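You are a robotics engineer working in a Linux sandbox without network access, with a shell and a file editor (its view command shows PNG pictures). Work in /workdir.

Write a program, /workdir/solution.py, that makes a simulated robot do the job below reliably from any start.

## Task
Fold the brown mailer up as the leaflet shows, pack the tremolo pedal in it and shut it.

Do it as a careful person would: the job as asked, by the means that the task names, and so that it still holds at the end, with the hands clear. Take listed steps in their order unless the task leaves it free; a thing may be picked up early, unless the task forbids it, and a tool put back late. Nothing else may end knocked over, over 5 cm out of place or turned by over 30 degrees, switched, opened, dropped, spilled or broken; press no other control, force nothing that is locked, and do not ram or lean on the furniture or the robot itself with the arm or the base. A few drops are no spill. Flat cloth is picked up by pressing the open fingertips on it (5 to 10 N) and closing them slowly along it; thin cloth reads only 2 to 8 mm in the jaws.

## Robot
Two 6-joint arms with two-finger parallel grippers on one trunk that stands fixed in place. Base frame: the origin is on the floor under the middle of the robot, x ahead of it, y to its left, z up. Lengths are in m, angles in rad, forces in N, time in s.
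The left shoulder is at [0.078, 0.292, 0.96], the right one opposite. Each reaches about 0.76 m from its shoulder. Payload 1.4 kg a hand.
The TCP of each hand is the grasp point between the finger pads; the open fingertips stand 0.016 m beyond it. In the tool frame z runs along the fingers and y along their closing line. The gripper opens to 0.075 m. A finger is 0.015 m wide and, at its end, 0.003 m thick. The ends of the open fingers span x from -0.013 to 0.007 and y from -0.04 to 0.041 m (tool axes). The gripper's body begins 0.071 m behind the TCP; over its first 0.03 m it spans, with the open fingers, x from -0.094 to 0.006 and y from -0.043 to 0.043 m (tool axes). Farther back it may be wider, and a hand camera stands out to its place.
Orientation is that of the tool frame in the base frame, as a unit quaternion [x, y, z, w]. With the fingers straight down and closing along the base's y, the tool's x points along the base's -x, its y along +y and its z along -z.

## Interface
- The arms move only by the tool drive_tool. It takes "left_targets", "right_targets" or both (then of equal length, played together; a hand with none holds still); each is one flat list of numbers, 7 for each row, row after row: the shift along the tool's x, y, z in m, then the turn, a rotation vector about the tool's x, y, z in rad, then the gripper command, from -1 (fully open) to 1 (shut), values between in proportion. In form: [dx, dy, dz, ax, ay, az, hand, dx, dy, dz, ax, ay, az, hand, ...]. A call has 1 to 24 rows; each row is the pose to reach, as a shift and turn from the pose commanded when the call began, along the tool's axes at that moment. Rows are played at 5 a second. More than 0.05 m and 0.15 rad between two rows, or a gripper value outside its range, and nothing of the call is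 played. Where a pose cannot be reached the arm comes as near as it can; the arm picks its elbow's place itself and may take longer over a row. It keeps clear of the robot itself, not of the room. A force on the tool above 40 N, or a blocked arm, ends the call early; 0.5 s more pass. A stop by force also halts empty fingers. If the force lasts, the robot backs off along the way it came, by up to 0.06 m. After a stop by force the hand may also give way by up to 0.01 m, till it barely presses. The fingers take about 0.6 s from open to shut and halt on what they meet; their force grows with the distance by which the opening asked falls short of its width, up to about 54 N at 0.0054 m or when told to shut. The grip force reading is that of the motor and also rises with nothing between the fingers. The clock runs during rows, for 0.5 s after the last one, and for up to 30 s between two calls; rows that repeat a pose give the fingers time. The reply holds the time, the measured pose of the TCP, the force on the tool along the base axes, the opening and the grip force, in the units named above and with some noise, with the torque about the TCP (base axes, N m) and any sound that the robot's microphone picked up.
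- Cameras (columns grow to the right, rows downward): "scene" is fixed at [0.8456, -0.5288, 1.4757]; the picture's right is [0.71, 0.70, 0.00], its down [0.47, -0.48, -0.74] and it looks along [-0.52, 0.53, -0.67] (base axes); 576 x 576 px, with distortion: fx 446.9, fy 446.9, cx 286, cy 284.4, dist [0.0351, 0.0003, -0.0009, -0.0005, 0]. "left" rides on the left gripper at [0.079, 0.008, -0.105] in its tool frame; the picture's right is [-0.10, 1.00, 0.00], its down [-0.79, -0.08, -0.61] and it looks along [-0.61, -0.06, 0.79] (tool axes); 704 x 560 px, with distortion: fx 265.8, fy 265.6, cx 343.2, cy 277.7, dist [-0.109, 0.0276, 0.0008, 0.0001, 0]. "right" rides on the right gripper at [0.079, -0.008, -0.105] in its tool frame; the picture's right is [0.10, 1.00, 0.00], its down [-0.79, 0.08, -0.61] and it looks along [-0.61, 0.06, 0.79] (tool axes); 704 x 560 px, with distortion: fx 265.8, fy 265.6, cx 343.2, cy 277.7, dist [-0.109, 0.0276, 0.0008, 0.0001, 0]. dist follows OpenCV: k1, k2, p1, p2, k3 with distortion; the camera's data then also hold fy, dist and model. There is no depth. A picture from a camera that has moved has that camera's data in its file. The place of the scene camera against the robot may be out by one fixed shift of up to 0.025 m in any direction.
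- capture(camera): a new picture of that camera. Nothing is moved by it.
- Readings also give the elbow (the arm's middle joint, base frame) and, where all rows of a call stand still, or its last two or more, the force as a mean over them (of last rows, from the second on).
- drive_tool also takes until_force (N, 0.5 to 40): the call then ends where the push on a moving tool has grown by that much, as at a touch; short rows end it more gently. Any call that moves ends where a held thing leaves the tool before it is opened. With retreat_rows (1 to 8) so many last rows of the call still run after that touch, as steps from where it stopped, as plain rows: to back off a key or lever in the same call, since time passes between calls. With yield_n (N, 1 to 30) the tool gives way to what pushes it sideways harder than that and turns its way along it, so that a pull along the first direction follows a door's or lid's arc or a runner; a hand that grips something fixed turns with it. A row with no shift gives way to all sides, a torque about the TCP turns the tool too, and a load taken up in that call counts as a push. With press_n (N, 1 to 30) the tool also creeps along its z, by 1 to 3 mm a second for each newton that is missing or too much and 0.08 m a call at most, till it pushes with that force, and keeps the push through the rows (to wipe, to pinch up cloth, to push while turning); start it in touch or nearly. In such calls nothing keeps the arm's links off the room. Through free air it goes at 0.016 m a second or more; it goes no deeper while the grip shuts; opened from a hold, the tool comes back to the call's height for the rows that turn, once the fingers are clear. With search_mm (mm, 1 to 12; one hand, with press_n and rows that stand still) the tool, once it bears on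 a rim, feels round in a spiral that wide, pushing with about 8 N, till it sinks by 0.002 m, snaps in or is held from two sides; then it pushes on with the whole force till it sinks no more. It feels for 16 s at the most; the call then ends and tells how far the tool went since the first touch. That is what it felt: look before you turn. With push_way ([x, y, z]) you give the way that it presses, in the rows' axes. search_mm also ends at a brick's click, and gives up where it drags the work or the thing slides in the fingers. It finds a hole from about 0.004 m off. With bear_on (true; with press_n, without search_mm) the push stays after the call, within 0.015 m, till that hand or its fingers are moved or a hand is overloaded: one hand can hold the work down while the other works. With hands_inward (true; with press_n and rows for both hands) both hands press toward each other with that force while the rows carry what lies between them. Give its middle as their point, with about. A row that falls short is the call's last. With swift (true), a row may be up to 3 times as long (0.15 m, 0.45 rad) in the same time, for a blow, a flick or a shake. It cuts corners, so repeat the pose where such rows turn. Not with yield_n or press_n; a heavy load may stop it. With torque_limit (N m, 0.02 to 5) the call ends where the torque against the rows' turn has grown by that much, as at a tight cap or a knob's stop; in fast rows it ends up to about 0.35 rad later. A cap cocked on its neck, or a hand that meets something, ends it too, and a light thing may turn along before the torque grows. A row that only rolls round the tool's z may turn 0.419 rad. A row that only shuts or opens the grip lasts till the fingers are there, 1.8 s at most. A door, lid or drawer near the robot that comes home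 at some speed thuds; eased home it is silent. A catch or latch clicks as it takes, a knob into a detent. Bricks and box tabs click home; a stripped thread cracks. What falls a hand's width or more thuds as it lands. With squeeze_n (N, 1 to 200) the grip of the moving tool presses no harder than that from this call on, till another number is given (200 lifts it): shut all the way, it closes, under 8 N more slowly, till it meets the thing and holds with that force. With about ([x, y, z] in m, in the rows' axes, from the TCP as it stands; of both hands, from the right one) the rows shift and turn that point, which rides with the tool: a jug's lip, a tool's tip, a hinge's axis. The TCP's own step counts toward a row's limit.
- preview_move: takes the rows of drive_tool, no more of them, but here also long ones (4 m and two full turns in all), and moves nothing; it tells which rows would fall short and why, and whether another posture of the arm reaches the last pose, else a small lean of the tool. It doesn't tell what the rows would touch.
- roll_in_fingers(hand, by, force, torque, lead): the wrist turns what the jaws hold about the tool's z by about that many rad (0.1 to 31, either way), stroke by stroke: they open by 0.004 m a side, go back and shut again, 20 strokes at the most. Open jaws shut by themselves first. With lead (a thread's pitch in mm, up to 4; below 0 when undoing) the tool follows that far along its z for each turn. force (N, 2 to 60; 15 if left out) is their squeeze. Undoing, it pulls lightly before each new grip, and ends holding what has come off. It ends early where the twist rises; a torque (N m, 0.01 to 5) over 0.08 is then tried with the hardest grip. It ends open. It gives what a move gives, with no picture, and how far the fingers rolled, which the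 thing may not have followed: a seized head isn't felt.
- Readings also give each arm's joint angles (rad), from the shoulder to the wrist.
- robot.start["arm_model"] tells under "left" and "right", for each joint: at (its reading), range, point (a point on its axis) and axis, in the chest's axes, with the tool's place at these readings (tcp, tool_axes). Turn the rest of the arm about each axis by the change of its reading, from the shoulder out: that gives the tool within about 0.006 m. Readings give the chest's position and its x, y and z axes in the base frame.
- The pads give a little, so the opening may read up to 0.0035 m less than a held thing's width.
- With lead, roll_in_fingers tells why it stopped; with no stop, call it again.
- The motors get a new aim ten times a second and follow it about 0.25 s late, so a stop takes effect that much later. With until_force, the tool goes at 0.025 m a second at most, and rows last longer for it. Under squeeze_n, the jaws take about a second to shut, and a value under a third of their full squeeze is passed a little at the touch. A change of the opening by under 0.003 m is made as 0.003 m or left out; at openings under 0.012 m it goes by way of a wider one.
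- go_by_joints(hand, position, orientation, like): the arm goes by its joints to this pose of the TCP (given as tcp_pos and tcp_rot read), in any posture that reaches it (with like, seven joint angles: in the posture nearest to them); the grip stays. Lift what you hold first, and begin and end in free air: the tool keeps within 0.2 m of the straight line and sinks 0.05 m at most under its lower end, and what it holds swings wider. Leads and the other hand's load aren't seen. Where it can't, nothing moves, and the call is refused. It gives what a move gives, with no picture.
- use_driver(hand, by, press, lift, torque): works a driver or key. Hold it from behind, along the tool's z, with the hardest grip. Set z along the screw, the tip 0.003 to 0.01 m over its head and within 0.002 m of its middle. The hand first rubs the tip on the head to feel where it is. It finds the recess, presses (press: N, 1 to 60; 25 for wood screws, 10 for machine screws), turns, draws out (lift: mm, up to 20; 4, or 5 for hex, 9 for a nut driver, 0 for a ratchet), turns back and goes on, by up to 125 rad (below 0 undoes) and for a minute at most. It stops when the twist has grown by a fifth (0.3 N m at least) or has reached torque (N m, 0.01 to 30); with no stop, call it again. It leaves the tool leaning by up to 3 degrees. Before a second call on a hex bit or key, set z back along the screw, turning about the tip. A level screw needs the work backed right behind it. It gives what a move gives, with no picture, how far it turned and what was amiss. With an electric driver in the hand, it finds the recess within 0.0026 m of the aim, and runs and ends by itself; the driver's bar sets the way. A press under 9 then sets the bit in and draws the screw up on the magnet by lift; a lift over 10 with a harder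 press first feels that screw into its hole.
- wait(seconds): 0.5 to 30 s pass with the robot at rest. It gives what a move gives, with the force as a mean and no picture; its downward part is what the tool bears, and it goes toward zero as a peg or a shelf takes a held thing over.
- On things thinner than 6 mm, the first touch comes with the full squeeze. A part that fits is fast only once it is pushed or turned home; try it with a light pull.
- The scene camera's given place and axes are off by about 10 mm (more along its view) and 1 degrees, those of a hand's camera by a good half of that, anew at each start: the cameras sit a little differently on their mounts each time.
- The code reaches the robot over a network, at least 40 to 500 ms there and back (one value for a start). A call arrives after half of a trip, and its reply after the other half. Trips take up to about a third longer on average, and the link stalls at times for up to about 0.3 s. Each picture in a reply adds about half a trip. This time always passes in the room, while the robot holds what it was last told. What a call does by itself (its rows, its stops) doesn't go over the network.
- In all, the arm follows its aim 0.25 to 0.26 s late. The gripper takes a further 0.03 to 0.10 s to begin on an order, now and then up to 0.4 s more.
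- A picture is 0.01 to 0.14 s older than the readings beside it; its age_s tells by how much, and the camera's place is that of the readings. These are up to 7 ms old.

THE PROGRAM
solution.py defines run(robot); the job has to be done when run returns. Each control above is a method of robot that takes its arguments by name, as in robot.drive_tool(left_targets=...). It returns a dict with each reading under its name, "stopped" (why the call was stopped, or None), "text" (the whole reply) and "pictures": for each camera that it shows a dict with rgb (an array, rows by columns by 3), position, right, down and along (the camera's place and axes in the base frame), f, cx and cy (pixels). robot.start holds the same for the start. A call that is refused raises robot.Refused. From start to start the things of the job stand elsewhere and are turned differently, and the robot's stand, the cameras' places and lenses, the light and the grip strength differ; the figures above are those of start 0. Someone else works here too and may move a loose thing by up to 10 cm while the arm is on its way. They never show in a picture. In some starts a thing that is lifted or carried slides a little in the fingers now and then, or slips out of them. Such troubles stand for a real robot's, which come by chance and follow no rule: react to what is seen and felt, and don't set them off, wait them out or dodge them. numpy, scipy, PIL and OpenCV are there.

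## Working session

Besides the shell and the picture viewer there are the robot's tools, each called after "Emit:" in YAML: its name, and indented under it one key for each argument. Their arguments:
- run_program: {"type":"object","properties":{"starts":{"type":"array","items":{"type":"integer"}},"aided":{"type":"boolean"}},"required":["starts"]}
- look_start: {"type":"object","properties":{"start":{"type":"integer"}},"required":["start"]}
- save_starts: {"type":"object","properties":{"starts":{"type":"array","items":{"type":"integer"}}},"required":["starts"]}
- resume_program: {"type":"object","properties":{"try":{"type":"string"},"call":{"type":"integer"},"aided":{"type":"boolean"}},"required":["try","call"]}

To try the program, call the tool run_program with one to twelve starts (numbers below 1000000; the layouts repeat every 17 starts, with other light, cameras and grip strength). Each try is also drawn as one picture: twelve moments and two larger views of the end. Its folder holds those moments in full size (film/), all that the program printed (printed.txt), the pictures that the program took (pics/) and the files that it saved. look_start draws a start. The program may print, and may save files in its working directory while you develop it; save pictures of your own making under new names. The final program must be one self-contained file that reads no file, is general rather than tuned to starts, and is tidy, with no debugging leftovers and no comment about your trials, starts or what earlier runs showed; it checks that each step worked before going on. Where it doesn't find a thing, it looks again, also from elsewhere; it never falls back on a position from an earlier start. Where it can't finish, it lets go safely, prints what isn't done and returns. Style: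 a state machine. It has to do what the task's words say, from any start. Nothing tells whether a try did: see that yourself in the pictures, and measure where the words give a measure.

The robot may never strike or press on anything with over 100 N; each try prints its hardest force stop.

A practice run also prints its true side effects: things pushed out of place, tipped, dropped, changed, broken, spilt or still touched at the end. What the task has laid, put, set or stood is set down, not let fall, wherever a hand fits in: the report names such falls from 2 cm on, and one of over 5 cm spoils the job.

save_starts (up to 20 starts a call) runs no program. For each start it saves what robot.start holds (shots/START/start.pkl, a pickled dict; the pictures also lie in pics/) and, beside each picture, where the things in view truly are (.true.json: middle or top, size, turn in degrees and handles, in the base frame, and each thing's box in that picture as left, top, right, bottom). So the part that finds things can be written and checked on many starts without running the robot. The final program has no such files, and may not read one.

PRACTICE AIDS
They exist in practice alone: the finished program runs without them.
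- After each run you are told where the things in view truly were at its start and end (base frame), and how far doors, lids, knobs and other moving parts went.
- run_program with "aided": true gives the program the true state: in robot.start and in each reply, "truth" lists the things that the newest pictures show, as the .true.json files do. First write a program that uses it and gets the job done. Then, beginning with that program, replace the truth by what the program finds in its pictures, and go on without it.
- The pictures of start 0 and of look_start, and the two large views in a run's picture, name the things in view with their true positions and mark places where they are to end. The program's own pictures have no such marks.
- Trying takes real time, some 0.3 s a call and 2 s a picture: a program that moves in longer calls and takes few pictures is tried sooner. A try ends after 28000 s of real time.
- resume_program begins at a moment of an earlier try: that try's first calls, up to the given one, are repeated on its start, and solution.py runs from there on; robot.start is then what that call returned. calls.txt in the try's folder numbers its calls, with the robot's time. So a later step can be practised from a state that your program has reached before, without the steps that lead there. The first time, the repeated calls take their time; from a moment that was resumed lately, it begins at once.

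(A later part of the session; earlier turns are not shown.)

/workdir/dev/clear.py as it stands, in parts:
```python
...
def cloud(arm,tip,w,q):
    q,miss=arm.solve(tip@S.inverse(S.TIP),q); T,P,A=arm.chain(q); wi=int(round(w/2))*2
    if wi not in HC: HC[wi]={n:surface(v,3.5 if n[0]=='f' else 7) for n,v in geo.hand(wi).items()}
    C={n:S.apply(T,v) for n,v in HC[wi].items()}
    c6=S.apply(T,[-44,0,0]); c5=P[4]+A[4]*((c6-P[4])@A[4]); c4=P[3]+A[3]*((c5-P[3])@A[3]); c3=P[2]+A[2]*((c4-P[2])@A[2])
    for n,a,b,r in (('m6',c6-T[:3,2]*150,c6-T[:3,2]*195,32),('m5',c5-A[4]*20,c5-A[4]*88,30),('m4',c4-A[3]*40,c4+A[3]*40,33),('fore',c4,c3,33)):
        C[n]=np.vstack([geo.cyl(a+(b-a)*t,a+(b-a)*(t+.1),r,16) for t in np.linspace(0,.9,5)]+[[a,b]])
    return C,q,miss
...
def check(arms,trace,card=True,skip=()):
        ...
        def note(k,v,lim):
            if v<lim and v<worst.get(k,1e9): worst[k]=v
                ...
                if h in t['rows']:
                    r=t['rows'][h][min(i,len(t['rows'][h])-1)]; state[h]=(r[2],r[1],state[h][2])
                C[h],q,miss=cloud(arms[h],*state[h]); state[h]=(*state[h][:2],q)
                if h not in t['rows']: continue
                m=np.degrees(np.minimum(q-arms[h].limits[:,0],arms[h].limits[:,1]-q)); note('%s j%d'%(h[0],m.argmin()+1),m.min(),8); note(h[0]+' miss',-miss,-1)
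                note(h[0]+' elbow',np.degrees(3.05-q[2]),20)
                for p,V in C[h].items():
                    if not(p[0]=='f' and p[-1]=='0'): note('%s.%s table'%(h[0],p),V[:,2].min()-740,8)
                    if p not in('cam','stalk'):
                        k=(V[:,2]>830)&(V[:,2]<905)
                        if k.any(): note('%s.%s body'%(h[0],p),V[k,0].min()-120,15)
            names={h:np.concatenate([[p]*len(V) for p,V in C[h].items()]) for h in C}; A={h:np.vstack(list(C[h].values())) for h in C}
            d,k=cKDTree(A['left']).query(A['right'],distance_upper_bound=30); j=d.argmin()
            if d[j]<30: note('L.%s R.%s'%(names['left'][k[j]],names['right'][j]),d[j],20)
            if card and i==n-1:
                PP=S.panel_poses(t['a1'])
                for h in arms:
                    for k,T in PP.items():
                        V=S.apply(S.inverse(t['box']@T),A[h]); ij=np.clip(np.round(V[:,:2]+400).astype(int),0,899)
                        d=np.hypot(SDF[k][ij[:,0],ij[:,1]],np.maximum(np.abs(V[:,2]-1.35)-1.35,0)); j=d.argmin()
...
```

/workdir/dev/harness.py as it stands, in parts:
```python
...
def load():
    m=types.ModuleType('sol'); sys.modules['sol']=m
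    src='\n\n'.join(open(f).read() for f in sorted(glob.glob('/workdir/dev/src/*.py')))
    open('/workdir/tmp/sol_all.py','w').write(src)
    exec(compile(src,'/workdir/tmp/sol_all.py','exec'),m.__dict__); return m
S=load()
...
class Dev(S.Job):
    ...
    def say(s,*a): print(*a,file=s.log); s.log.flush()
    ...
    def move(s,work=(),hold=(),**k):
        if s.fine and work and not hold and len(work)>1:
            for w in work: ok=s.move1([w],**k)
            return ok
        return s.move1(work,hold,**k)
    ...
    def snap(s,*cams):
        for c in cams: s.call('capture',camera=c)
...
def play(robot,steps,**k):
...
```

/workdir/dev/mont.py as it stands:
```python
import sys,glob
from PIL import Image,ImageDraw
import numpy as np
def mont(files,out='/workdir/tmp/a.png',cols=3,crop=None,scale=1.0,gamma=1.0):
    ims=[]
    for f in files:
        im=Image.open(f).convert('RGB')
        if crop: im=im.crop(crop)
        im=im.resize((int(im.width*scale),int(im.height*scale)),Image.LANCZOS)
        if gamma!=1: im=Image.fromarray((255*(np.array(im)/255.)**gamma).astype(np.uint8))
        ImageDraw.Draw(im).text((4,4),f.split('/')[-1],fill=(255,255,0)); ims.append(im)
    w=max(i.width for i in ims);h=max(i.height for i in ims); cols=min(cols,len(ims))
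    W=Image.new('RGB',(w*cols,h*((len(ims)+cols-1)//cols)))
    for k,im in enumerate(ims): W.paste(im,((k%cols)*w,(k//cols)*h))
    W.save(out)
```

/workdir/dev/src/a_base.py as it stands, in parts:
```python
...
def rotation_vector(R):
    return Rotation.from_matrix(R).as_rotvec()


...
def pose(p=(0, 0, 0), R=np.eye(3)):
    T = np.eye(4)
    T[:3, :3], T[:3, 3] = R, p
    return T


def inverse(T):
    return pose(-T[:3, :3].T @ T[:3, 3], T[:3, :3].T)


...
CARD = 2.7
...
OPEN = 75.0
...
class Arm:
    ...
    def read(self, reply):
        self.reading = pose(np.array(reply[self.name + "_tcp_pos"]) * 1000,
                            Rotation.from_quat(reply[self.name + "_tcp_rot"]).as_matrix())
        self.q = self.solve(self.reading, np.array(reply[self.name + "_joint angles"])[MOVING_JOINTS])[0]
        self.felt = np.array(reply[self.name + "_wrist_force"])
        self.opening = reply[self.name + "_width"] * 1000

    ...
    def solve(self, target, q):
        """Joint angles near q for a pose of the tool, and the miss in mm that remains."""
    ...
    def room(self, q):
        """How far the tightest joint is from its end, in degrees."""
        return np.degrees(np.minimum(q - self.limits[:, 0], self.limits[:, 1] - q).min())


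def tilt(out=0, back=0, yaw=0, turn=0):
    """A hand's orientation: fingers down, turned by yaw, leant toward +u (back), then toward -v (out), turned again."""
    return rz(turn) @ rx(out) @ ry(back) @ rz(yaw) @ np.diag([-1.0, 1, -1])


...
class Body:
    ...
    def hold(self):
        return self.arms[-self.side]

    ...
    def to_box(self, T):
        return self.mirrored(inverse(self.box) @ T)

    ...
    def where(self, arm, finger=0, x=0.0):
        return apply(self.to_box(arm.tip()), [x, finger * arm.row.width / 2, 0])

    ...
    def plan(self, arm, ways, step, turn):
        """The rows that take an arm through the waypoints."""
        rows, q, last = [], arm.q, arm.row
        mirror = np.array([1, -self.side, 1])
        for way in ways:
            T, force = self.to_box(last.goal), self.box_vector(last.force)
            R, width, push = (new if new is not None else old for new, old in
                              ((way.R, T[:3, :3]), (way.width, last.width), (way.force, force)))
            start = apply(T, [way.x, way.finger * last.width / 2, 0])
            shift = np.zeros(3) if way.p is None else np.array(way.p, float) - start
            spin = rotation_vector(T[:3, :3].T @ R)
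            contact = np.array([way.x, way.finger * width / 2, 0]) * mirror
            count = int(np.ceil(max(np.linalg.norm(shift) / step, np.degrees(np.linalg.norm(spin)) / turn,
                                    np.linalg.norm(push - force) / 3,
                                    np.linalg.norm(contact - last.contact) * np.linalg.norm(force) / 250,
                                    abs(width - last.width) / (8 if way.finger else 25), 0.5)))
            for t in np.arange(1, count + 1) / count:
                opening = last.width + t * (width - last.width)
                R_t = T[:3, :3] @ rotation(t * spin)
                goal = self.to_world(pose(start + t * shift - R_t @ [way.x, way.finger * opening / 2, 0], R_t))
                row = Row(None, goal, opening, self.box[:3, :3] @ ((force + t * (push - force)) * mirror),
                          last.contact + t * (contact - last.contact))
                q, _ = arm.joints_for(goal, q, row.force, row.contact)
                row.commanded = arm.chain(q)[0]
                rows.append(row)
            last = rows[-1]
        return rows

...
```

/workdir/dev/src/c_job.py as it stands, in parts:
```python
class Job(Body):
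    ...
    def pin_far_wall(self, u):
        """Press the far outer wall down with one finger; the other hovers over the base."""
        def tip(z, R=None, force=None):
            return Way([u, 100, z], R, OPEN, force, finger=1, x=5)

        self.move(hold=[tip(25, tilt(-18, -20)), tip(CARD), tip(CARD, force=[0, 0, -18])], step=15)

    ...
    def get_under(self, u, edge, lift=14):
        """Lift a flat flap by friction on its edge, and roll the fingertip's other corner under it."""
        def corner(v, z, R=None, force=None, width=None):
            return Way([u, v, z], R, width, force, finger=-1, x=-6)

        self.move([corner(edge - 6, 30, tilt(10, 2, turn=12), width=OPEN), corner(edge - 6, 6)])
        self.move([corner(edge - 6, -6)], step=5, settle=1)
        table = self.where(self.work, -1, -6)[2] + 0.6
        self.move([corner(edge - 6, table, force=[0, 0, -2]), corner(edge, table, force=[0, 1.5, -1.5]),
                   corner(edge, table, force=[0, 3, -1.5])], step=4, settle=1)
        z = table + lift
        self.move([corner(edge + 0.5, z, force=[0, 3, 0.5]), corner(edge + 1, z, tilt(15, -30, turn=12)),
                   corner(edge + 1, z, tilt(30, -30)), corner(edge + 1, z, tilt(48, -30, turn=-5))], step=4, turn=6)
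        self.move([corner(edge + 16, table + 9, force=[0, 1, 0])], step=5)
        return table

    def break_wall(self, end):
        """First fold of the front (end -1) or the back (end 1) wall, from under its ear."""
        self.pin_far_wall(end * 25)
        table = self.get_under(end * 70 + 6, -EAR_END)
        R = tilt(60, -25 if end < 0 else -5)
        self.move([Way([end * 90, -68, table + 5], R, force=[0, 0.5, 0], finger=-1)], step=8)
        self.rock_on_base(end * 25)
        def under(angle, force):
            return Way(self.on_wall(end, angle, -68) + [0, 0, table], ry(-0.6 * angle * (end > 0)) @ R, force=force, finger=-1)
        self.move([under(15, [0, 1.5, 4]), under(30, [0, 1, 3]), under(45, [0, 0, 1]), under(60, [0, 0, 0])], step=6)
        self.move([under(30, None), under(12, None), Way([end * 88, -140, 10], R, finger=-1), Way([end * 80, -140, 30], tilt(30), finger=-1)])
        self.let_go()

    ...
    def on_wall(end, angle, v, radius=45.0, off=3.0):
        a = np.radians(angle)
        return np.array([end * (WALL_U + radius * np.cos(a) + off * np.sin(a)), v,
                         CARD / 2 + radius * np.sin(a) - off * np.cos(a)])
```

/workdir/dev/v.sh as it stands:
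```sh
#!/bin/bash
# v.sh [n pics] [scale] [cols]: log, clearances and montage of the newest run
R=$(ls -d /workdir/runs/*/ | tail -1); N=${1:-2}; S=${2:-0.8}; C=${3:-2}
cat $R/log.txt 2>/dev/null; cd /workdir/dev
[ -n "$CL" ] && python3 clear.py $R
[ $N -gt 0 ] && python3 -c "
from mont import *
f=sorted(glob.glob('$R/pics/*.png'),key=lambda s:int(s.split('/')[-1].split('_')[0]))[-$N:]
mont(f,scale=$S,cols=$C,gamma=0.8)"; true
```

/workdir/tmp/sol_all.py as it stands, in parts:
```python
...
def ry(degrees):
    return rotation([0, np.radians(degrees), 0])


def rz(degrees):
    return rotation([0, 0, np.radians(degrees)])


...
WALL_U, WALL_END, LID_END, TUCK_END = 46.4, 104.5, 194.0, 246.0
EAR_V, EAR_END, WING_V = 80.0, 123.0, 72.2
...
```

```bash
cd /workdir; cat > solution.py <<'E'
import sys; sys.path.insert(0,'/workdir/dev')
from harness import *
import re
Way=S.Way; tilt=S.tilt
def prev(j):
    rng=np.random.default_rng(0); out=[]
    for n in range(500):
        side=(1,-1)[n%2]; arm=j.arms[side]; M=np.diag([1,-side,1,1.])
        while 1:
            T=M@S.pose([rng.uniform(230,420),rng.uniform(-250,100),rng.uniform(740,830)],tilt(rng.uniform(0,70),0,rng.choice([0,0,90,45,-30]),0)@np.eye(3))@M
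            T[:3,:3]=S.rz(side*rng.uniform(-10,90))@T[:3,:3]
            T=T@S.inverse(S.TIP); q,miss=arm.solve(T,arm.q)
            if miss<1 and arm.room(q)>3: break
        D=S.inverse(arm.row.commanded)@T
        r=j.robot.preview_move(**{arm.name+'_targets':[*map(float,D[:3,3]/1000),*map(float,S.rotation_vector(D[:3,:3])),-1.]})
        out.append((side,T,q,r['text']))
    pickle.dump((j.arms,out),open('/workdir/tmp/prev.pkl','wb'))
def t(j):
    rng=np.random.default_rng(1); j.verbose=False
    j.pin_far_wall(25); u=76; edge=-123
    def h(): a=j.tang; return round(np.radians(a['outer',1])*206+np.radians(a['back ear',-1])*43+np.radians(a['back'])*30,1)
    for n in range(24):
        N=rng.choice([3,5,7]); lam=rng.choice([3,10,20]); turn=rng.choice([4,12,20]); lift=rng.choice([10,16]); 
        def corner(v, z, R=None, force=None, width=None): return Way([u, v, z], R, width, force, finger=-1, x=-6)
        j.move([corner(edge - 8, 20, tilt(lam, 2, turn=turn),[0,0,0], width=75), corner(edge - 6, 6)])
        j.move([corner(edge - 6, -6)], step=5, settle=1)
        table = j.where(j.work, -1, -6)[2] + 0.6
        j.move([corner(edge, table, force=[0, 1.5, -1.5]), corner(edge, table, force=[0, N, -1.5])], step=4, settle=1); v0=j.where(j.work,-1,-6)
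        z=table+lift
        j.move([corner(edge + 0.5, z, force=[0, N, 0.5])],step=4); h1=h(); p1=j.where(j.work,-1,-6)
        j.move([corner(edge + 1, z, tilt(lam+5, -30, turn=turn))],turn=6); h2=h(); p2=j.where(j.work,-1,-6)
        j.move([corner(edge + 1, z, tilt(30, -30),[0,3,0.5]), corner(edge + 1, z, tilt(48, -30, turn=-5))], step=4, turn=6); h3=h()
        j.move([corner(edge + 16, table + 9, force=[0, 1, 0])], step=5); h4=h()
        j.say('N',N,'lean',lam,'turn',turn,'lift',lift,'|',np.round(v0[1:]),np.round(p1[1:]),h1,np.round(p2[1:]),h2,h3,h4)
        j.move([corner(edge-10,9,force=[0,0,0])])
def run(robot):
    play(robot,[prev,t])
E
```

```text
(no output)
```

Emit:
resume_program:
  try: "026_start15"
  call: 2
  aided: true

```text
start 15: the program ran to its end; ended at 375 s after 693 calls; force stops 0; side effects: pedal box left side is still touched; picture: runs/027_start15/film.png
truly, at the start (base frame, m): brown mailer middle [0.38, 0.055, 0.741], turned -80.0 degrees; tremolo pedal middle [0.605, -0.161, 0.756], turned 73.0 degrees; brown mailer inside top [0.384, 0.055, 0.743], turned -80.0 degrees; brown mailer left front ear middle [0.29, 0.141, 0.741], turned to -0.0 degrees (shut 90.0, open 0.0); brown mailer left outer wall middle [0.361, 0.166, 0.741], turned to -0.0 degrees (shut 90.0, open 0.0); brown mailer front wall middle [0.306, 0.042, 0.741], turned to 0.0 degrees (shut 90.0, open 0.0); brown mailer right front ear middle [0.324, -0.056, 0.741], turned to -0.0 degrees (shut 90.0, open 0.0); brown mailer left wall top middle [0.355, 0.198, 0.741], turned to -0.0 degrees (shut 90.0, open 0.0); brown mailer right inner wall middle [0.41, -0.119, 0.741], turned to -0.0 degrees (shut 90.0, open 0.0); brown mailer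 right wall top middle [0.404, -0.088, 0.741], turned to -0.0 degrees (shut 90.0, open 0.0); brown mailer right outer wall middle [0.399, -0.056, 0.741], turned to -0.0 degrees (shut 90.0, open 0.0); brown mailer left inner wall middle [0.35, 0.229, 0.741], turned to -0.0 degrees (shut 90.0, open 0.0); brown mailer left back ear middle [0.436, 0.166, 0.741], turned to 0.0 degrees (shut 90.0, open 0.0); brown mailer back wall middle [0.454, 0.068, 0.741], turned to -0.0 degrees (shut 90.0, open 0.0); brown mailer right back ear middle [0.469, -0.031, 0.741], turned to 0.0 degrees (shut 90.0, open 0.0); brown mailer left lid wing middle [0.511, 0.172, 0.741], turned to 0.0 degrees (shut 90.0, open 0.0)
truly, at the end (base frame, m): brown mailer middle [0.382, 0.054, 0.742], turned -80.0 degrees; tremolo pedal middle [0.605, -0.161, 0.756], turned 73.0 degrees; brown mailer inside top [0.386, 0.055, 0.744], turned -80.0 degrees; brown mailer right back ear middle [0.473, -0.028, 0.753], turned to 30.0 degrees (shut 90.0, open 0.0); brown mailer left outer wall middle [0.362, 0.165, 0.741], turned to 0.4 degrees (shut 90.0, open 0.0); brown mailer left back ear middle [0.437, 0.166, 0.742], turned to 1.4 degrees (shut 90.0, open 0.0); brown mailer right outer wall middle [0.403, -0.057, 0.743], turned to -0.1 degrees (shut 90.0, open 0.0); brown mailer right wall top middle [0.409, -0.088, 0.743], turned to 0.0 degrees (shut 90.0, open 0.0); brown mailer left wall top middle [0.356, 0.197, 0.741], turned to 0.5 degrees (shut 90.0, open 0.0); brown mailer back wall middle [0.457, 0.068, 0.742], turned to 0.3 degrees (shut 90.0, open 0.0); brown mailer right inner wall middle [0.414, -0.119, 0.743], turned to 0.0 degrees (shut 90.0, open 0.0); brown mailer right lid wing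 middle [0.546, -0.01, 0.743], turned to -0.0 degrees (shut 90.0, open 0.0); brown mailer left front ear middle [0.292, 0.139, 0.742], turned to 1.4 degrees (shut 90.0, open 0.0); brown mailer left inner wall middle [0.351, 0.227, 0.742], turned to -0.0 degrees (shut 90.0, open 0.0); brown mailer front wall middle [0.309, 0.04, 0.742], turned to -0.0 degrees (shut 90.0, open 0.0); brown mailer left lid wing middle [0.512, 0.172, 0.742], turned to 1.4 degrees (shut 90.0, open 0.0)
truly, parts that move: brown mailer left front ear turns from 90 (shut) to 0 (open) degrees: -0 at the start, -0 to 3.9 on the way, 1.4 at the end; brown mailer left outer wall turns from 90 (shut) to 0 (open) degrees: -0 at the start, -0 to 4.2 on the way, 0.4 at the end; brown mailer front wall turns from 90 (shut) to 0 (open) degrees: 0 at the start, 0 to 0 on the way, -0 at the end; brown mailer right front ear turns from 90 (shut) to 0 (open) degrees: -0 at the start, -0 to -0 on the way, -0 at the end; brown mailer left wall top turns from 90 (shut) to 0 (open) degrees: -0 at the start, -0 to 0.5 on the way, 0.5 at the end; brown mailer right inner wall turns from 90 (shut) to 0 (open) degrees: -0 at the start, -0 to -0 on the way, 0 at the end; brown mailer right wall top turns from 90 (shut) to 0 (open) degrees: -0 at the start, -0 to 0.1 on the way, 0 at the end; brown mailer right outer wall turns from 90 (shut) to 0 (open) degrees: -0 at the start, -1.2 to -0 on the way, -0.1 at the end
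```

```bash
cd /workdir/dev; ./v.sh 0
```

```text
N 5 lean 10 turn 20 lift 16 | [-118.   -2.] [-117.   15.] 17.6 [-117.   16.] 17.1 20.8 19.7
N 3 lean 3 turn 20 lift 16 | [-119.   -2.] [-118.   11.] 13.0 [-112.   15.] 0.8 0.8 0.8
N 3 lean 3 turn 20 lift 10 | [-119.   -2.] [-118.    9.] 12.0 [-112.    9.] 0.5 0.4 0.4
N 3 lean 20 turn 4 lift 10 | [-119.   -1.] [-118.    8.] 8.1 [-111.   11.] 1.8 1.8 1.8
N 5 lean 10 turn 4 lift 10 | [-117.   -2.] [-117.    7.] 8.1 [-117.    8.] 6.6 15.4 19.0
N 7 lean 20 turn 20 lift 16 | [-116.   -1.] [-114.   16.] 20.0 [-107.   21.] 29.2 24.9 21.7
N 7 lean 3 turn 12 lift 16 | [-114.   -2.] [-104.   15.] 38.7 [-98.  19.] 42.6 25.3 23.0
N 3 lean 3 turn 4 lift 10 | [-114.   -2.] [-113.    8.] 24.0 [-112.    9.] 23.1 21.8 22.1
N 7 lean 3 turn 12 lift 10 | [-106.   -2.] [-101.    8.] 43.9 [-97.  13.] 45.3 22.3 22.2
N 7 lean 3 turn 12 lift 10 | [-106.   -2.] [-102.    4.] 40.8 [-97.  13.] 45.5 22.5 23.4
N 3 lean 20 turn 4 lift 10 | [-116.   -0.] [-112.    9.] 22.4 [-112.   10.] 22.4 22.4 22.6
N 5 lean 10 turn 4 lift 16 | [-109.   -1.] [-106.   12.] 34.2 [-104.   17.] 36.4 25.6 22.3
N 7 lean 20 turn 4 lift 16 | [-102.    2.] [-101.   16.] 38.6 [-98.  21.] 41.2 26.1 22.7
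N 3 lean 10 turn 20 lift 10 | [-114.   -2.] [-113.    6.] 27.6 [-112.   10.] 27.9 22.3 22.5
N 7 lean 3 turn 4 lift 16 | [-104.   -1.] [-99.  14.] 47.3 [-96.  20.] 49.3 25.5 24.1
N 5 lean 10 turn 4 lift 10 | [-107.   -1.] [-105.    7.] 33.2 [-103.   12.] 35.1 24.0 24.0
N 5 lean 10 turn 12 lift 16 | [-109.   -2.] [-106.   12.] 37.2 [-104.   18.] 38.1 25.9 24.1
N 5 lean 10 turn 20 lift 16 | [-111.   -1.] [-107.   11.] 37.2 [-106.   17.] 37.7 26.0 24.1
N 5 lean 3 turn 20 lift 16 | [-115.   -2.] [-108.   10.] 39.6 [-105.   18.] 38.7 26.1 24.1
N 7 lean 10 turn 12 lift 10 | [-102.   -1.] [-100.    7.] 41.0 [-97.  13.] 44.5 24.2 24.2
N 5 lean 10 turn 20 lift 16 | [-110.   -2.] [-107.   11.] 38.3 [-106.   17.] 37.8 25.8 24.1
N 3 lean 10 turn 20 lift 10 | [-116.   -2.] [-114.    6.] 27.3 [-111.    9.] 27.9 24.1 24.1
N 5 lean 20 turn 12 lift 16 | [-108.    0.] [-106.   14.] 34.4 [-105.   19.] 36.4 26.3 24.0
N 7 lean 10 turn 20 lift 16 | [-106.   -2.] [-99.  12.] 46.7 [-99.  20.] 47.3 25.4 24.1
```

```bash
cd /workdir/dev; cat > body.py <<'E'
from clear import *
import collections,re
arms,out=pickle.load(open('/workdir/tmp/prev.pkl','rb'))
print(collections.Counter(re.sub(r'[-\d.]+','#',o[3])[:150] for o in out).most_common(8))
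D=[]
for side,T,q,text in out:
    a=arms[side]; C,q,_=cloud(a,T@S.TIP,75,q)
    if 'every row' in text: y=0
    elif 'body' in text: y=1
    else: continue
    D.append((side,y,{k:v*[1,-side,1] for k,v in C.items()},T,q))
y=np.array([d[1] for d in D]); print(len(D),y.sum())
names=list(D[0][2])
def sep(f):
    o=np.argsort(f); e=np.cumsum(y[o]==0)+y.sum()-np.cumsum(y[o]); k=e.argmin(); return e[k],f[o][k]
for n in names:
    print(n,sep(np.array([d[2][n][:,0].min() for d in D])),sep(np.array([np.linalg.norm(d[2][n][:,:2]-[60,-300],axis=1).min() for d in D])))
pickle.dump(D,open('/workdir/tmp/bodyD.pkl','wb'))
E
python3 body.py
```

```text
[('every row is in reach', 438), ("right hand would fall short: row # (row #: the arm would meet the robot's body; short by # m and # rad; no clear posture reaches the last pose from he", 29), ("left hand would fall short: row # (row #: the arm would meet the robot's body; short by # m and # rad; no clear posture reaches the last pose from her", 22), ('right hand would fall short: row # (row #: the arm would meet the other arm; short by # m and # rad; no clear posture reaches the last pose from here;', 5), ('left hand would fall short: row # (row #: the arm would meet the other arm; short by # m and # rad; no clear posture reaches the last pose from here; ', 5), ('right hand would fall short: row # (row #: the arm would meet the other arm; short by # m and # rad; another posture of the arm reaches the last pose)', 1)]
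489 51
f10 (np.int64(52), np.float64(175.9039876622425)) (np.int64(52), np.float64(136.75957024054483))
f11 (np.int64(52), np.float64(153.85358860850425)) (np.int64(52), np.float64(116.52316067570234))
f-10 (np.int64(48), np.float64(183.41007864334466)) (np.int64(49), np.float64(165.07205146767487))
f-11 (np.int64(46), np.float64(166.3583644054911)) (np.int64(50), np.float64(142.4354691230251))
plate (np.int64(46), np.float64(150.98841868920982)) (np.int64(52), np.float64(111.5475165323842))
cyl (np.int64(37), np.float64(198.17315980684444)) (np.int64(50), np.float64(143.24731567833385))
stalk (np.int64(29), np.float64(156.67170995648695)) (np.int64(45), np.float64(119.97421918012382))
cam (np.int64(29), np.float64(134.44759516507273)) (np.int64(47), np.float64(100.26225996548858))
m6 (np.int64(35), np.float64(152.677864312725)) (np.int64(48), np.float64(120.36324035651464))
m5 (np.int64(46), np.float64(110.4630747261047)) (np.int64(50), np.float64(68.26449406956804))
m4 (np.int64(35), np.float64(121.27306913699645)) (np.int64(50), np.float64(77.02443927794774))
fore (np.int64(50), np.float64(-52.34805586128609)) (np.int64(52), np.float64(2.321643103551598))
```

```bash
cd /workdir/dev; cat > body2.py <<'E'
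import pickle,numpy as np
from scipy.optimize import differential_evolution
D=pickle.load(open('/workdir/tmp/bodyD.pkl','rb')); y=np.array([d[1] for d in D])
parts=['plate','cyl','cam','m6','m5','m4']
P={n:np.array([d[2][n][np.linspace(0,len(d[2][n])-1,60).astype(int)] for d in D]) for n in parts}
def dist(x):
    xf,z0,z1,ye,r,zt=x[:6]; o=[]
    for k,n in enumerate(parts):
        V=P[n]; e=np.stack([V[...,0]-xf,np.maximum(z0-V[...,2],V[...,2]-z1),-V[...,1]-ye],-1); b=np.linalg.norm(np.maximum(e,0),axis=-1)+np.minimum(e.max(-1),0)
        e=np.stack([np.hypot(V[...,0]-60,V[...,1]+300)-r,V[...,2]-zt],-1); c=np.linalg.norm(np.maximum(e,0),axis=-1)+np.minimum(e.max(-1),0)
        o.append(np.minimum(b,c).min(1)-x[6+k])
    return np.array(o)
def loss(x): d=dist(x).min(0); return np.logaddexp(0,np.where(y==1,d,-d)/3).sum()+1e-3*np.sum(x[6:]**2)
r=differential_evolution(loss,[(60,200),(700,880),(850,1000),(250,500),(20,120),(850,1100)]+[(-15,40)]*6,maxiter=60,popsize=8,seed=1,tol=0)
d=dist(r.x); print(np.round(r.x),r.fun,((d.min(0)<0)!=y).sum()); print([parts[k] for k in d.argmin(0)[y==1]])
E
timeout 500 python3 body2.py
```

```text
[150. 701. 850. 422.  78. 859.  12.   0.   5.   3.  -7.  -2.] 14.13130919201202 4
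['cam', 'cam', 'cam', 'cam', 'cam', 'cam', 'cam', 'cam', 'cam', 'cam', 'cam', 'cam', 'cam', 'cam', 'cam', 'cam', 'cam', 'cam', 'cam', 'cam', 'cam', 'cam', 'cam', 'cam', 'cam', 'cam', 'cam', 'cam', 'cam', 'cam', 'm4', 'cam', 'cam', 'cam', 'cam', 'cam', 'cam', 'cam', 'cam', 'cam', 'cam', 'cam', 'cam', 'cam', 'cam', 'cam', 'plate', 'm5', 'cam', 'cam', 'cam']
```

```bash
cd /workdir; python3 - <<'E'
s=open('dev/clear.py').read()
old=s[s.index("                    if p not in('cam','stalk'):"):s.index("            names={h:")]
s=s.replace(old,"""                    if p!='fore':
                        e=np.stack([V[:,0]-150,V[:,2]-850,np.abs(V[:,1])-422],1); c=np.stack([np.hypot(V[:,0]-60,np.abs(V[:,1])-300)-78,V[:,2]-859],1)
                        note('%s.%s body'%(h[0],p),min((np.linalg.norm(np.maximum(x,0),axis=1)+np.minimum(x.max(1),0)).min() for x in (e,c))-5,20)
""")
open('dev/clear.py','w').write(s)
s=open('dev/src/c_job.py').read()
old=s[s.index("        self.move([corner(edge - 6, 30"):s.index("        return table")]
s=s.replace(old,'''        self.move([corner(edge - 6, 30, tilt(14, 2, turn=14), width=OPEN), corner(edge - 6, 6)])
        self.move([corner(edge - 6, -6)], step=5, settle=1)
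        table = self.where(self.work, -1, -6)[2] + 0.6
        z = table + lift
        self.move([corner(edge, table, force=[0, 1.5, -1.5]), corner(edge, table, force=[0, 4.8, -1.5]), Way(),
                   corner(edge + 0.5, z, force=[0, 4.8, 0.5]), corner(edge + 1, z, tilt(19, -28, turn=14)),
                   corner(edge + 1, z, tilt(30, -28), [0, 3, 0.5]), corner(edge + 1, z, tilt(48, -25, turn=-3)),
                   corner(edge + 16, table + 9, force=[0, 1, 0])], step=4, turn=6)
''')
s=s.replace("R = tilt(60, -25 if end < 0 else -5)","R = tilt(58, -5)")
s=s.replace('''            contact = np.array([way.x''','''            contact = np.array([way.x''')
s+='''
    def pin_far_end(self):
        """Hold the far side's inner wall down, out of the way of the front and back walls."""
        self.move(hold=[Way([0, 170, 25], tilt(-15, 0, -90), 40), Way([0, 170, CARD]), Way(force=[0, 0, -18])], step=15)

    def overbend_front(self):
        R = tilt(50, -10)
        self.move([Way([-100, -140, 20], R, 0), Way([-98, -135, 6]), Way([-98, -66, 6])])
        self.move([Way(self.on_wall(-1, angle, -66, 46, off)) for angle, off in ((30, 10), (55, 12), (80, 12), (105, 9), (125, 6), (143, 4))], step=10)
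        self.move([Way(self.on_wall(-1, 110, -70, 60)), Way([-60, -140, 70])])

    def overbend_back(self):
        R = tilt(55, -10)
        self.move([Way([150, -150, 25], R, 0), Way([150, -98, 22])])
        self.move([Way(self.on_wall(1, angle, -98, 105, 6)) for angle in range(30, 146, 16)], step=15)
        self.move([Way(self.on_wall(1, angle, -98, 105, 6)) for angle in (115, 90, 65)] + [Way([90, -150, 95])])
'''
open('dev/src/c_job.py','w').write(s)
s=open('dev/src/a_base.py').read()
s=s.replace("            contact = np.array([way.x, way.finger * width / 2, 0]) * mirror\n","            contact = last.contact if way.p is None else np.array([way.x, way.finger * width / 2, 0]) * mirror\n")
open('dev/src/a_base.py','w').write(s)
E
cat > solution.py <<'E'
import sys; sys.path.insert(0,'/workdir/dev')
from harness import *
Way=S.Way; tilt=S.tilt
def fine(j): j.fine=1
def pic(j): j.snap('scene')
def run(robot):
    play(robot,['ready',('break_wall',-1),('break_wall',1),pic,fine,'pin_far_end','overbend_front','overbend_back',pic])
E
cd dev; python3 clear.py
```

```text
(no output)
```

Emit:
resume_program:
  try: "026_start15"
  call: 2
  aided: true

```text
start 15: the program ran to its end; ended at 98 s after 55 calls; force stops 0; side effects: pedal box left inner is still touched; picture: runs/028_start15/film.png
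truly, at the start (base frame, m): brown mailer middle [0.38, 0.055, 0.741], turned -80.0 degrees; tremolo pedal middle [0.605, -0.161, 0.756], turned 73.0 degrees; brown mailer inside top [0.384, 0.055, 0.743], turned -80.0 degrees; brown mailer left front ear middle [0.29, 0.141, 0.741], turned to -0.0 degrees (shut 90.0, open 0.0); brown mailer left outer wall middle [0.361, 0.166, 0.741], turned to -0.0 degrees (shut 90.0, open 0.0); brown mailer front wall middle [0.306, 0.042, 0.741], turned to 0.0 degrees (shut 90.0, open 0.0); brown mailer right front ear middle [0.324, -0.056, 0.741], turned to -0.0 degrees (shut 90.0, open 0.0); brown mailer left wall top middle [0.355, 0.198, 0.741], turned to -0.0 degrees (shut 90.0, open 0.0); brown mailer right inner wall middle [0.41, -0.119, 0.741], turned to -0.0 degrees (shut 90.0, open 0.0); brown mailer right wall top middle [0.404, -0.088, 0.741], turned to -0.0 degrees (shut 90.0, open 0.0); brown mailer right outer wall middle [0.399, -0.056, 0.741], turned to -0.0 degrees (shut 90.0, open 0.0); brown mailer left inner wall middle [0.35, 0.229, 0.741], turned to -0.0 degrees (shut 90.0, open 0.0); brown mailer left back ear middle [0.436, 0.166, 0.741], turned to 0.0 degrees (shut 90.0, open 0.0); brown mailer back wall middle [0.454, 0.068, 0.741], turned to -0.0 degrees (shut 90.0, open 0.0); brown mailer right back ear middle [0.469, -0.031, 0.741], turned to 0.0 degrees (shut 90.0, open 0.0); brown mailer left lid wing middle [0.511, 0.172, 0.741], turned to 0.0 degrees (shut 90.0, open 0.0)
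truly, at the end (base frame, m): brown mailer middle [0.382, 0.056, 0.742], turned -79.0 degrees; tremolo pedal middle [0.605, -0.161, 0.756], turned 73.0 degrees; brown mailer inside top [0.386, 0.056, 0.743], turned -79.0 degrees; brown mailer left inner wall middle [0.35, 0.229, 0.741], turned to 0.7 degrees (shut 90.0, open 0.0); brown mailer left wall top middle [0.355, 0.198, 0.741], turned to -0.7 degrees (shut 90.0, open 0.0); brown mailer left outer wall middle [0.361, 0.166, 0.742], turned to -0.0 degrees (shut 90.0, open 0.0); brown mailer left back ear middle [0.435, 0.167, 0.748], turned to 1.4 degrees (shut 90.0, open 0.0); brown mailer left front ear middle [0.291, 0.14, 0.742], turned to 1.4 degrees (shut 90.0, open 0.0); brown mailer right back ear middle [0.471, -0.029, 0.753], turned to 15.7 degrees (shut 90.0, open 0.0); brown mailer right lid wing middle [0.543, -0.009, 0.766], turned to 1.2 degrees (shut 90.0, open 0.0); brown mailer right inner wall middle [0.414, -0.118, 0.742], turned to -0.4 degrees (shut 90.0, open 0.0); brown mailer right wall top middle [0.409, -0.087, 0.742], turned to -0.5 degrees (shut 90.0, open 0.0); tremolo footswitch middle [0.611, -0.134, 0.778], slid to -0.0 (shut 0.0, open 0.003); brown mailer right outer wall middle [0.403, -0.055, 0.742], turned to 0.6 degrees (shut 90.0, open 0.0); tremolo rate knob middle [0.597, -0.186, 0.777], turned to 140.0 degrees (shut 0.0, open 270.0); brown mailer left lid wing middle [0.509, 0.174, 0.766], turned to 1.3 degrees (shut 90.0, open 0.0)
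truly, parts that move: brown mailer left front ear turns from 90 (shut) to 0 (open) degrees: -0 at the start, -0 to 6.7 on the way, 1.4 at the end; brown mailer left outer wall turns from 90 (shut) to 0 (open) degrees: -0 at the start, -0.1 to 7.3 on the way, -0 at the end; brown mailer front wall turns from 90 (shut) to 0 (open) degrees: 0 at the start, 0 to 0.1 on the way, 0.1 at the end; brown mailer right front ear turns from 90 (shut) to 0 (open) degrees: -0 at the start, -0.3 to -0 on the way, 0 at the end; brown mailer left wall top turns from 90 (shut) to 0 (open) degrees: -0 at the start, -0.7 to 1.5 on the way, -0.7 at the end; brown mailer right inner wall turns from 90 (shut) to 0 (open) degrees: -0 at the start, -0.4 to -0 on the way, -0.4 at the end; brown mailer right wall top turns from 90 (shut) to 0 (open) degrees: -0 at the start, -0.5 to -0 on the way, -0.5 at the end; brown mailer right outer wall turns from 90 (shut) to 0 (open) degrees: -0 at the start, -0.8 to 0.6 on the way, 0.6 at the end
```

```bash
cd /workdir/dev; ./v.sh 2 1 2
```

```text
3 ready: R[0,-169,92] F[0,-1,0] w59 L[0,90,91] F[1,0,0] w75 
== ready call 4 t=8 
5 pin_far_wa: L[-29,104,1] F[-1,2,28] w74 
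6 get_under: R[-64,-129,8] F[0,-1,1] w75 
7 get_under: R[-64,-129,-2] F[-1,1,6] w75 
9 get_under: R[-67,-105,8] F[-1,0,1] w75 
10 break_wall: R[-88,-67,5] F[-1,0,2] w75 
11 rock_on_ba: L[-32,29,0] F[-1,2,23] w75 
12 break_wall: R[-73,-67,38] F[0,0,0] w75 
13 break_wall: R[-81,-140,30] F[0,0,0] w75 
14 let_go: L[-21,62,32] F[0,0,-1] w75 
== break_wall[-1] call 15 t=34 
16 pin_far_wa: L[22,103,1] F[-1,1,23] w75 
17 get_under: R[76,-128,8] F[-4,0,0] w75 
18 get_under: R[75,-128,-2] F[3,0,6] w75 
20 get_under: R[75,-108,8] F[0,-1,0] w75 box[0,0,0,4,6] lfe4 lo4 lbe4 rbe7
21 break_wall: R[90,-70,4] F[-3,-1,0] w75 box[0,0,0,7,11] lfe7 lo7 lbe7 lw3
22 rock_on_ba: L[20,29,-1] F[0,1,24] w75 lfe1 lo0 lbe1 B11 rbe31
23 break_wall: R[80,-78,30] F[4,-2,-6] w75 B41 rbe37
24 break_wall: R[80,-139,32] F[-3,-1,-1] w75 B15 rbe16
25 let_go: L[30,62,31] F[0,0,-2] w75 box[0,0,0,6,5] 
== break_wall[1] call 26 t=60 B15 rbe16
28 pin_far_en: L[-3,171,2] F[0,0,23] w40 lw1
== pin_far_end call 29 t=66 B15 rbe16
30 overbend_f: R[-100,-141,18] F[1,1,-2] w0 
31 overbend_f: R[-99,-136,5] F[-1,0,1] w0 
32 overbend_f: R[-98,-66,8] F[0,-1,0] w0 
33 overbend_f: R[-91,-65,15] F[0,1,-1] w0 
34 overbend_f: R[-83,-65,31] F[-1,1,-2] w0 
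35 overbend_f: R[-67,-66,43] F[0,1,-1] w0 
36 overbend_f: R[-42,-66,48] F[0,1,0] w0 
37 overbend_f: R[-24,-65,43] F[-1,0,0] w0 
38 overbend_f: R[-11,-66,34] F[-1,0,0] w0 
39 overbend_f: R[-26,-70,57] F[0,0,-1] w0 
40 overbend_f: R[-60,-141,69] F[1,1,0] w0 
== overbend_front call 41 t=81 B15 rbe16
42 overbend_b: R[150,-151,26] F[2,0,0] w0 
43 overbend_b: R[155,-109,16] F[2,-6,-1] w0 box[2,1,1,2,4] lo2 B14 rw-13
44 overbend_b: R[145,-102,43] F[3,-2,-1] w0 box[2,1,1,7,13] lfe3 lo4 lt2 li1 B15 rw2
45 overbend_b: R[123,-99,69] F[3,0,-1] w0 box[2,1,1,0,1] lfe1 lo0 lt-1 B14
46 overbend_b: R[101,-99,88] F[3,1,0] w0 box[2,1,1,0,1] 
47 overbend_b: R[73,-100,100] F[2,0,0] w0 box[2,1,1,0,1] 
48 overbend_b: R[45,-100,105] F[1,-1,-1] w0 box[2,1,1,0,1] 
49 overbend_b: R[16,-100,101] F[1,-1,-1] w0 box[2,1,1,0,1] 
50 overbend_b: R[-12,-99,89] F[1,-2,-1] w0 box[2,1,1,0,1] 
51 overbend_b: R[-33,-99,71] F[1,-1,0] w0 box[2,1,1,0,1] 
52 overbend_b: R[8,-100,100] F[-2,0,0] w0 box[2,1,1,0,1] 
53 overbend_b: R[54,-99,107] F[-1,0,0] w0 box[2,1,1,0,1] 
54 overbend_b: R[97,-99,94] F[-2,0,1] w0 box[2,1,1,0,1] 
55 overbend_b: R[91,-151,94] F[0,0,1] w0 box[2,1,1,0,1] 
== overbend_back call 56 t=98 B14 rbe16
```

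View /workdir/tmp/a.png

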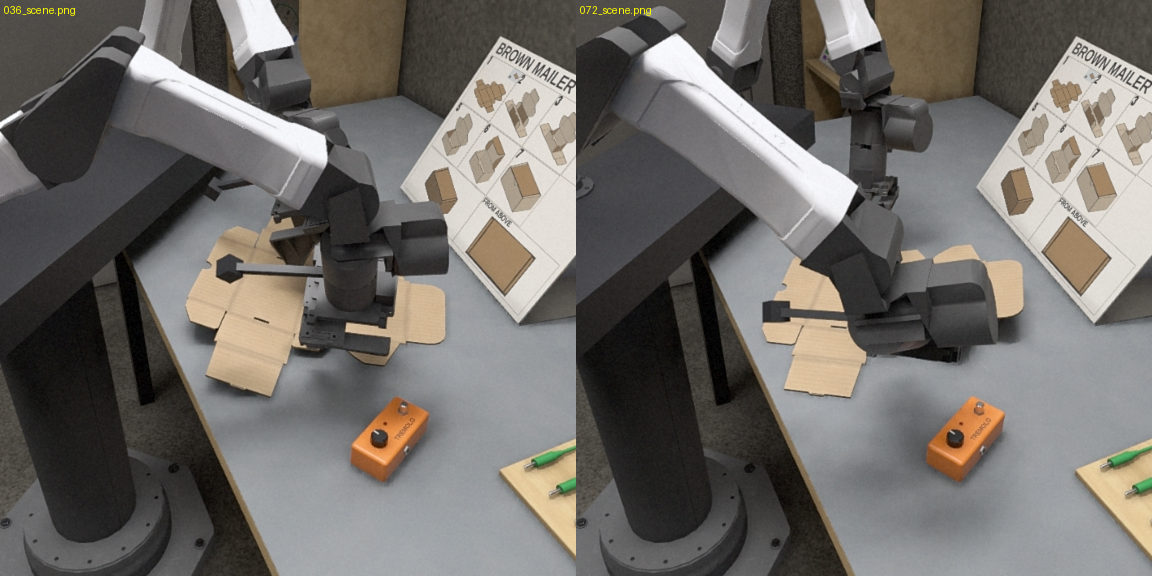

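```bash
cd /workdir; cat > dev/src/c_job.py <<'E'
def on_wall(end, angle, v, radius=45.0, off=3.0):
    """A point beside the outer face of the front (end -1) or the back (end 1) wall."""
    a = np.radians(angle)
    return np.array([end * (WALL_U + radius * np.cos(a) + off * np.sin(a)), v,
                     CARD / 2 + radius * np.sin(a) - off * np.cos(a)])


class Job(Body):
    def __init__(self, robot):
        super().__init__(robot)
        self.angles = {}

    def ready(self):
        self.move(work=[Way([0, -170, 90], tilt(10), 60)], hold=[Way([0, 90, 90], tilt(-18, -20), OPEN)])

    def pin_far_wall(self, u, back):
        """Press the far outer wall down with one finger; the other hovers over the base."""
        def tip(z, R=None, force=None):
            return Way([u, 100, z], R, OPEN, force, finger=1, x=5)

        self.move(hold=[tip(25, tilt(-18, back)), tip(CARD), tip(CARD, force=[0, 0, -20])], step=15)

    def rock_on_base(self, u, back):
        self.move(hold=[Way([u, 100, CARD], tilt(-2, back), finger=1, x=5),
                        Way([u, 25, CARD], tilt(4, back), force=[0, 0, -22], finger=-1, x=5)], turn=5)

    def let_go(self, height=25):
        self.move(hold=[Way(force=[0, 0, 0]), Way(self.to_box(self.hold.row.goal)[:3, 3] + [0, 0, height])])

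    def get_under(self, u, edge, lift=14):
        """Lift a flat flap by friction on its edge, and roll the fingertip's other corner under it."""
        def corner(v, z, R=None, force=None, width=None):
            return Way([u, v, z], R, width, force, finger=-1, x=-6)

        self.move([corner(edge - 6, 30, tilt(10, 2, turn=14), width=OPEN), corner(edge - 6, 6)])
        self.move([corner(edge - 6, -6)], step=5, settle=1)
        table = self.where(self.work, -1, -6)[2] + 0.6
        z = table + lift
        self.move([corner(edge, table, force=[0, 2, -3.5]), corner(edge, table, force=[0, 5, -3.5]), Way(), Way(),
                   corner(edge + 0.5, z, force=[0, 4.8, 0.5]), corner(edge + 1, z, tilt(15, -28, turn=14)),
                   corner(edge + 1, z, tilt(30, -28), [0, 3, 0.5]), corner(edge + 1, z, tilt(48, -25, turn=-3)),
                   corner(edge + 16, table + 9, force=[0, 1, 0])], step=4, turn=6)
        return table

    def raise_front(self):
        R = tilt(58, -5)
        self.pin_far_wall(14, 0)
        table = self.get_under(-64, -EAR_END)
        self.move([Way([-90, -68, table + 5], R, force=[0, 0.5, 0], finger=-1)], step=8)
        self.rock_on_base(14, 0)

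        def under(angle, force=None, off=3):
            return Way(on_wall(-1, angle, -68, 45, off), force=force, finger=-1)

        self.move([under(15, [0, 1.5, 4]), under(30, [0, 1, 3]), under(45, [0, 0, 1]), under(60, [0, 0, 0], 6),
                   under(80, off=10), under(100, off=12), under(120, off=10), under(142, off=7)], step=8)
        self.move([under(110, off=12), under(80, off=14), under(55, off=14), Way([-90, -140, 40], finger=-1),
                   Way([-80, -150, 70], tilt(30), finger=-1)])
        self.let_go(70)

    def raise_back(self):
        R = tilt(58, -5)
        self.pin_far_wall(-8, -30)
        table = self.get_under(76, -EAR_END)
        self.move([Way([90, -68, table + 5], R, force=[0, 0.5, 0], finger=-1)], step=8)
        self.rock_on_base(-8, -30)

        def under(angle, force=None):
            return Way(on_wall(1, angle, -68), ry(-0.9 * angle) @ R, force=force, finger=-1)

        self.move([under(15, [0, 1.5, 4]), under(30, [0, 1, 3]), under(42, [0, 0, 2])], step=6)
        self.move([under(25, [0, 0, 0]), under(8), Way([90, -140, 7], R, finger=-1), Way([145, -140, 7], tilt(55, -10), 0)])

        def behind(angle):
            return Way(on_wall(1, angle, -98, 105, 6))

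        self.move([Way([150, -98, 7]), *map(behind, range(20, 96, 15)), behind(60), behind(35)], step=15)
        self.let_go(70)
        self.move(hold=[Way([0, 170, 70]), Way([0, 170, 25], tilt(-15, 0, -90), 40), Way([0, 170, CARD]), Way(force=[0, 0, -18])], step=15)
        self.move([*map(behind, range(55, 146, 15))], step=15)
        self.move([behind(115), behind(90), behind(60), Way([110, -150, 90])])
        self.let_go()
E
cat > solution.py <<'E'
import sys; sys.path.insert(0,'/workdir/dev')
from harness import *
Way=S.Way; tilt=S.tilt
def fine(j): j.fine=1
def pic(j): j.snap('scene')
def run(robot):
    play(robot,['raise_front',pic,'raise_back',pic])
E
cd dev; python3 clear.py
```

```text
(no output)
```

Emit:
resume_program:
  try: "026_start15"
  call: 2
  aided: true

```text
start 15: the program ran to its end; ended at 84 s after 30 calls; force stops 0; side effects: none; picture: runs/029_start15/film.png
truly, at the start (base frame, m): brown mailer middle [0.38, 0.055, 0.741], turned -80.0 degrees; tremolo pedal middle [0.605, -0.161, 0.756], turned 73.0 degrees; brown mailer inside top [0.384, 0.055, 0.743], turned -80.0 degrees; brown mailer left front ear middle [0.29, 0.141, 0.741], turned to -0.0 degrees (shut 90.0, open 0.0); brown mailer left outer wall middle [0.361, 0.166, 0.741], turned to -0.0 degrees (shut 90.0, open 0.0); brown mailer front wall middle [0.306, 0.042, 0.741], turned to 0.0 degrees (shut 90.0, open 0.0); brown mailer right front ear middle [0.324, -0.056, 0.741], turned to -0.0 degrees (shut 90.0, open 0.0); brown mailer left wall top middle [0.355, 0.198, 0.741], turned to -0.0 degrees (shut 90.0, open 0.0); brown mailer right inner wall middle [0.41, -0.119, 0.741], turned to -0.0 degrees (shut 90.0, open 0.0); brown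 mailer right wall top middle [0.404, -0.088, 0.741], turned to -0.0 degrees (shut 90.0, open 0.0); brown mailer right outer wall middle [0.399, -0.056, 0.741], turned to -0.0 degrees (shut 90.0, open 0.0); brown mailer left inner wall middle [0.35, 0.229, 0.741], turned to -0.0 degrees (shut 90.0, open 0.0); brown mailer left back ear middle [0.436, 0.166, 0.741], turned to 0.0 degrees (shut 90.0, open 0.0); brown mailer back wall middle [0.454, 0.068, 0.741], turned to -0.0 degrees (shut 90.0, open 0.0); brown mailer right back ear middle [0.469, -0.031, 0.741], turned to 0.0 degrees (shut 90.0, open 0.0); brown mailer left lid wing middle [0.511, 0.172, 0.741], turned to 0.0 degrees (shut 90.0, open 0.0)
truly, at the end (base frame, m): brown mailer middle [0.383, 0.057, 0.749], turned -79.0 degrees; tremolo pedal middle [0.626, -0.136, 0.756], turned 70.0 degrees; brown mailer inside top [0.387, 0.057, 0.75], turned -79.0 degrees; brown mailer left inner wall middle [0.348, 0.23, 0.749], turned to 0.4 degrees (shut 90.0, open 0.0); brown mailer left wall top middle [0.354, 0.199, 0.749], turned to -0.4 degrees (shut 90.0, open 0.0); brown mailer left outer wall middle [0.361, 0.167, 0.749], turned to -0.0 degrees (shut 90.0, open 0.0); brown mailer left front ear middle [0.303, 0.143, 0.778], turned to 1.3 degrees (shut 90.0, open 0.0); brown mailer left back ear middle [0.435, 0.169, 0.742], turned to 1.4 degrees (shut 90.0, open 0.0); brown mailer right back ear middle [0.474, -0.026, 0.747], turned to 15.4 degrees (shut 90.0, open 0.0); brown mailer right lid wing middle [0.547, -0.004, 0.747], turned to 15.0 degrees (shut 90.0, open 0.0); tremolo footswitch middle [0.634, -0.109, 0.778], slid to -0.0 (shut 0.0, open 0.003); brown mailer right inner wall middle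 [0.418, -0.116, 0.749], turned to -0.0 degrees (shut 90.0, open 0.0); brown mailer right wall top middle [0.412, -0.085, 0.749], turned to 0.8 degrees (shut 90.0, open 0.0); tremolo rate knob middle [0.617, -0.16, 0.777], turned to 140.0 degrees (shut 0.0, open 270.0); brown mailer right outer wall middle [0.405, -0.054, 0.749], turned to 0.1 degrees (shut 90.0, open 0.0); brown mailer left lid wing middle [0.51, 0.177, 0.742], turned to 1.3 degrees (shut 90.0, open 0.0)
truly, parts that move: brown mailer left front ear turns from 90 (shut) to 0 (open) degrees: -0 at the start, -0 to 4.3 on the way, 1.3 at the end; brown mailer left outer wall turns from 90 (shut) to 0 (open) degrees: -0 at the start, -0 to 4.7 on the way, -0 at the end; brown mailer front wall turns from 90 (shut) to 0 (open) degrees: 0 at the start, 0 to 94.8 on the way, 45.5 at the end; brown mailer right front ear turns from 90 (shut) to 0 (open) degrees: -0 at the start, -0 to 40 on the way, 21 at the end; brown mailer left wall top turns from 90 (shut) to 0 (open) degrees: -0 at the start, -0.4 to 0.5 on the way, -0.4 at the end; brown mailer right inner wall turns from 90 (shut) to 0 (open) degrees: -0 at the start, -0 to -0 on the way, -0 at the end; brown mailer right wall top turns from 90 (shut) to 0 (open) degrees: -0 at the start, -0 to 0.8 on the way, 0.8 at the end; brown mailer right outer wall turns from 90 (shut) to 0 (open) degrees: -0 at the start, -3.5 to 0.1 on the way, 0.1 at the end
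```

```bash
cd /workdir/dev; CL=1 ./v.sh 2 1 2
```

```text
3 pin_far_wa: L[14,102,1] F[1,1,24] w74 
4 get_under: R[-65,-128,7] F[1,0,0] w75 
5 get_under: R[-65,-129,-3] F[0,0,8] w75 
7 get_under: R[-66,-109,7] F[1,-1,0] w75 box[-1,0,0,4,6] lfe3 lo4 rfe6 lbe3
8 raise_fron: R[-89,-70,2] F[-2,-1,1] w75 box[-1,0,0,5,7] rfe19 ro-4
9 rock_on_ba: L[12,26,1] F[0,0,22] w75 box[-1,0,-1,2,2] lo0 F8 rfe36 ro0
10 raise_fron: R[-50,-75,38] F[-12,-14,11] w75 F95 rfe40
11 raise_fron: R[-80,-149,71] F[-1,0,0] w75 F48 rfe21
12 let_go: L[18,63,74] F[0,1,-1] w75 
== raise_front call 13 t=35 F48 rfe21
15 pin_far_wa: L[-14,102,0] F[-3,1,26] w74 
16 get_under: R[76,-128,8] F[-2,-1,1] w75 
17 get_under: R[75,-129,-2] F[-2,-1,4] w75 
19 get_under: R[74,-109,7] F[-1,-2,0] w75 box[1,1,1,3,5] lo3 rbe7
20 raise_back: R[89,-71,2] F[-3,-1,0] w75 box[1,1,1,4,6] F46 rbe22
21 rock_on_ba: L[-15,29,-2] F[-2,1,26] w75 box[2,1,1,0,0] lo0 B10 rbe31
22 raise_back: R[84,-74,24] F[4,-1,-5] w75 box[2,1,1,0,0] B36 rbe35
23 raise_back: R[148,-138,16] F[-4,1,6] w0 box[2,1,1,0,0] B13 rbe16
24 raise_back: R[137,-97,57] F[-2,0,1] w0 box[2,2,1,0,0] B8 rw15
25 let_go: L[-5,63,76] F[-1,1,-2] w75 box[3,1,1,8,7] 
27 raise_back: L[-1,172,3] F[0,0,23] w40 box[2,2,1,0,1] 
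28 raise_back: R[-36,-98,68] F[0,0,-1] w0 box[2,2,1,0,1] 
29 raise_back: R[110,-151,89] F[-2,-1,1] w0 box[2,2,1,0,1] 
30 let_go: L[-2,170,26] F[0,1,-1] w40 box[3,1,1,9,8] 
== raise_back call 31 t=84 F46 rfe21 B9 rbe15 rw15
3 pin_far_wa l.f10~lo 0
4 get_under l.f10~lo 0
5 get_under l.f10~lo 0; r.f-10~ro 3
7 get_under l.f10~lo 0; r.f-10~rfe 0
8 raise_fron l.f10~lo 0; r.f-10~F 0; r.f-11~rfe 0
9 rock_on_ba r.f-10~F 0; r.f-10~rfe 0
10 raise_fron r.f-10~rfe 0
15 pin_far_wa l.f10~lo 0
16 get_under l.f10~lo 0
17 get_under l.f10~lo 0
19 get_under l.f10~lo 0; r.f-10~rbe 0
20 raise_back l.f10~lo 0; r.f-10~B 0; r.f-10~rbe 0
21 rock_on_ba r.f-10~B 0; r.f-10~rbe 0; r.f-10~rw 0
22 raise_back r.f-10~B 0; r.f-10~rbe 0
27 raise_back l.f10~li 0
28 raise_back l.f10~li 0
29 raise_back l.f10~li 0
```

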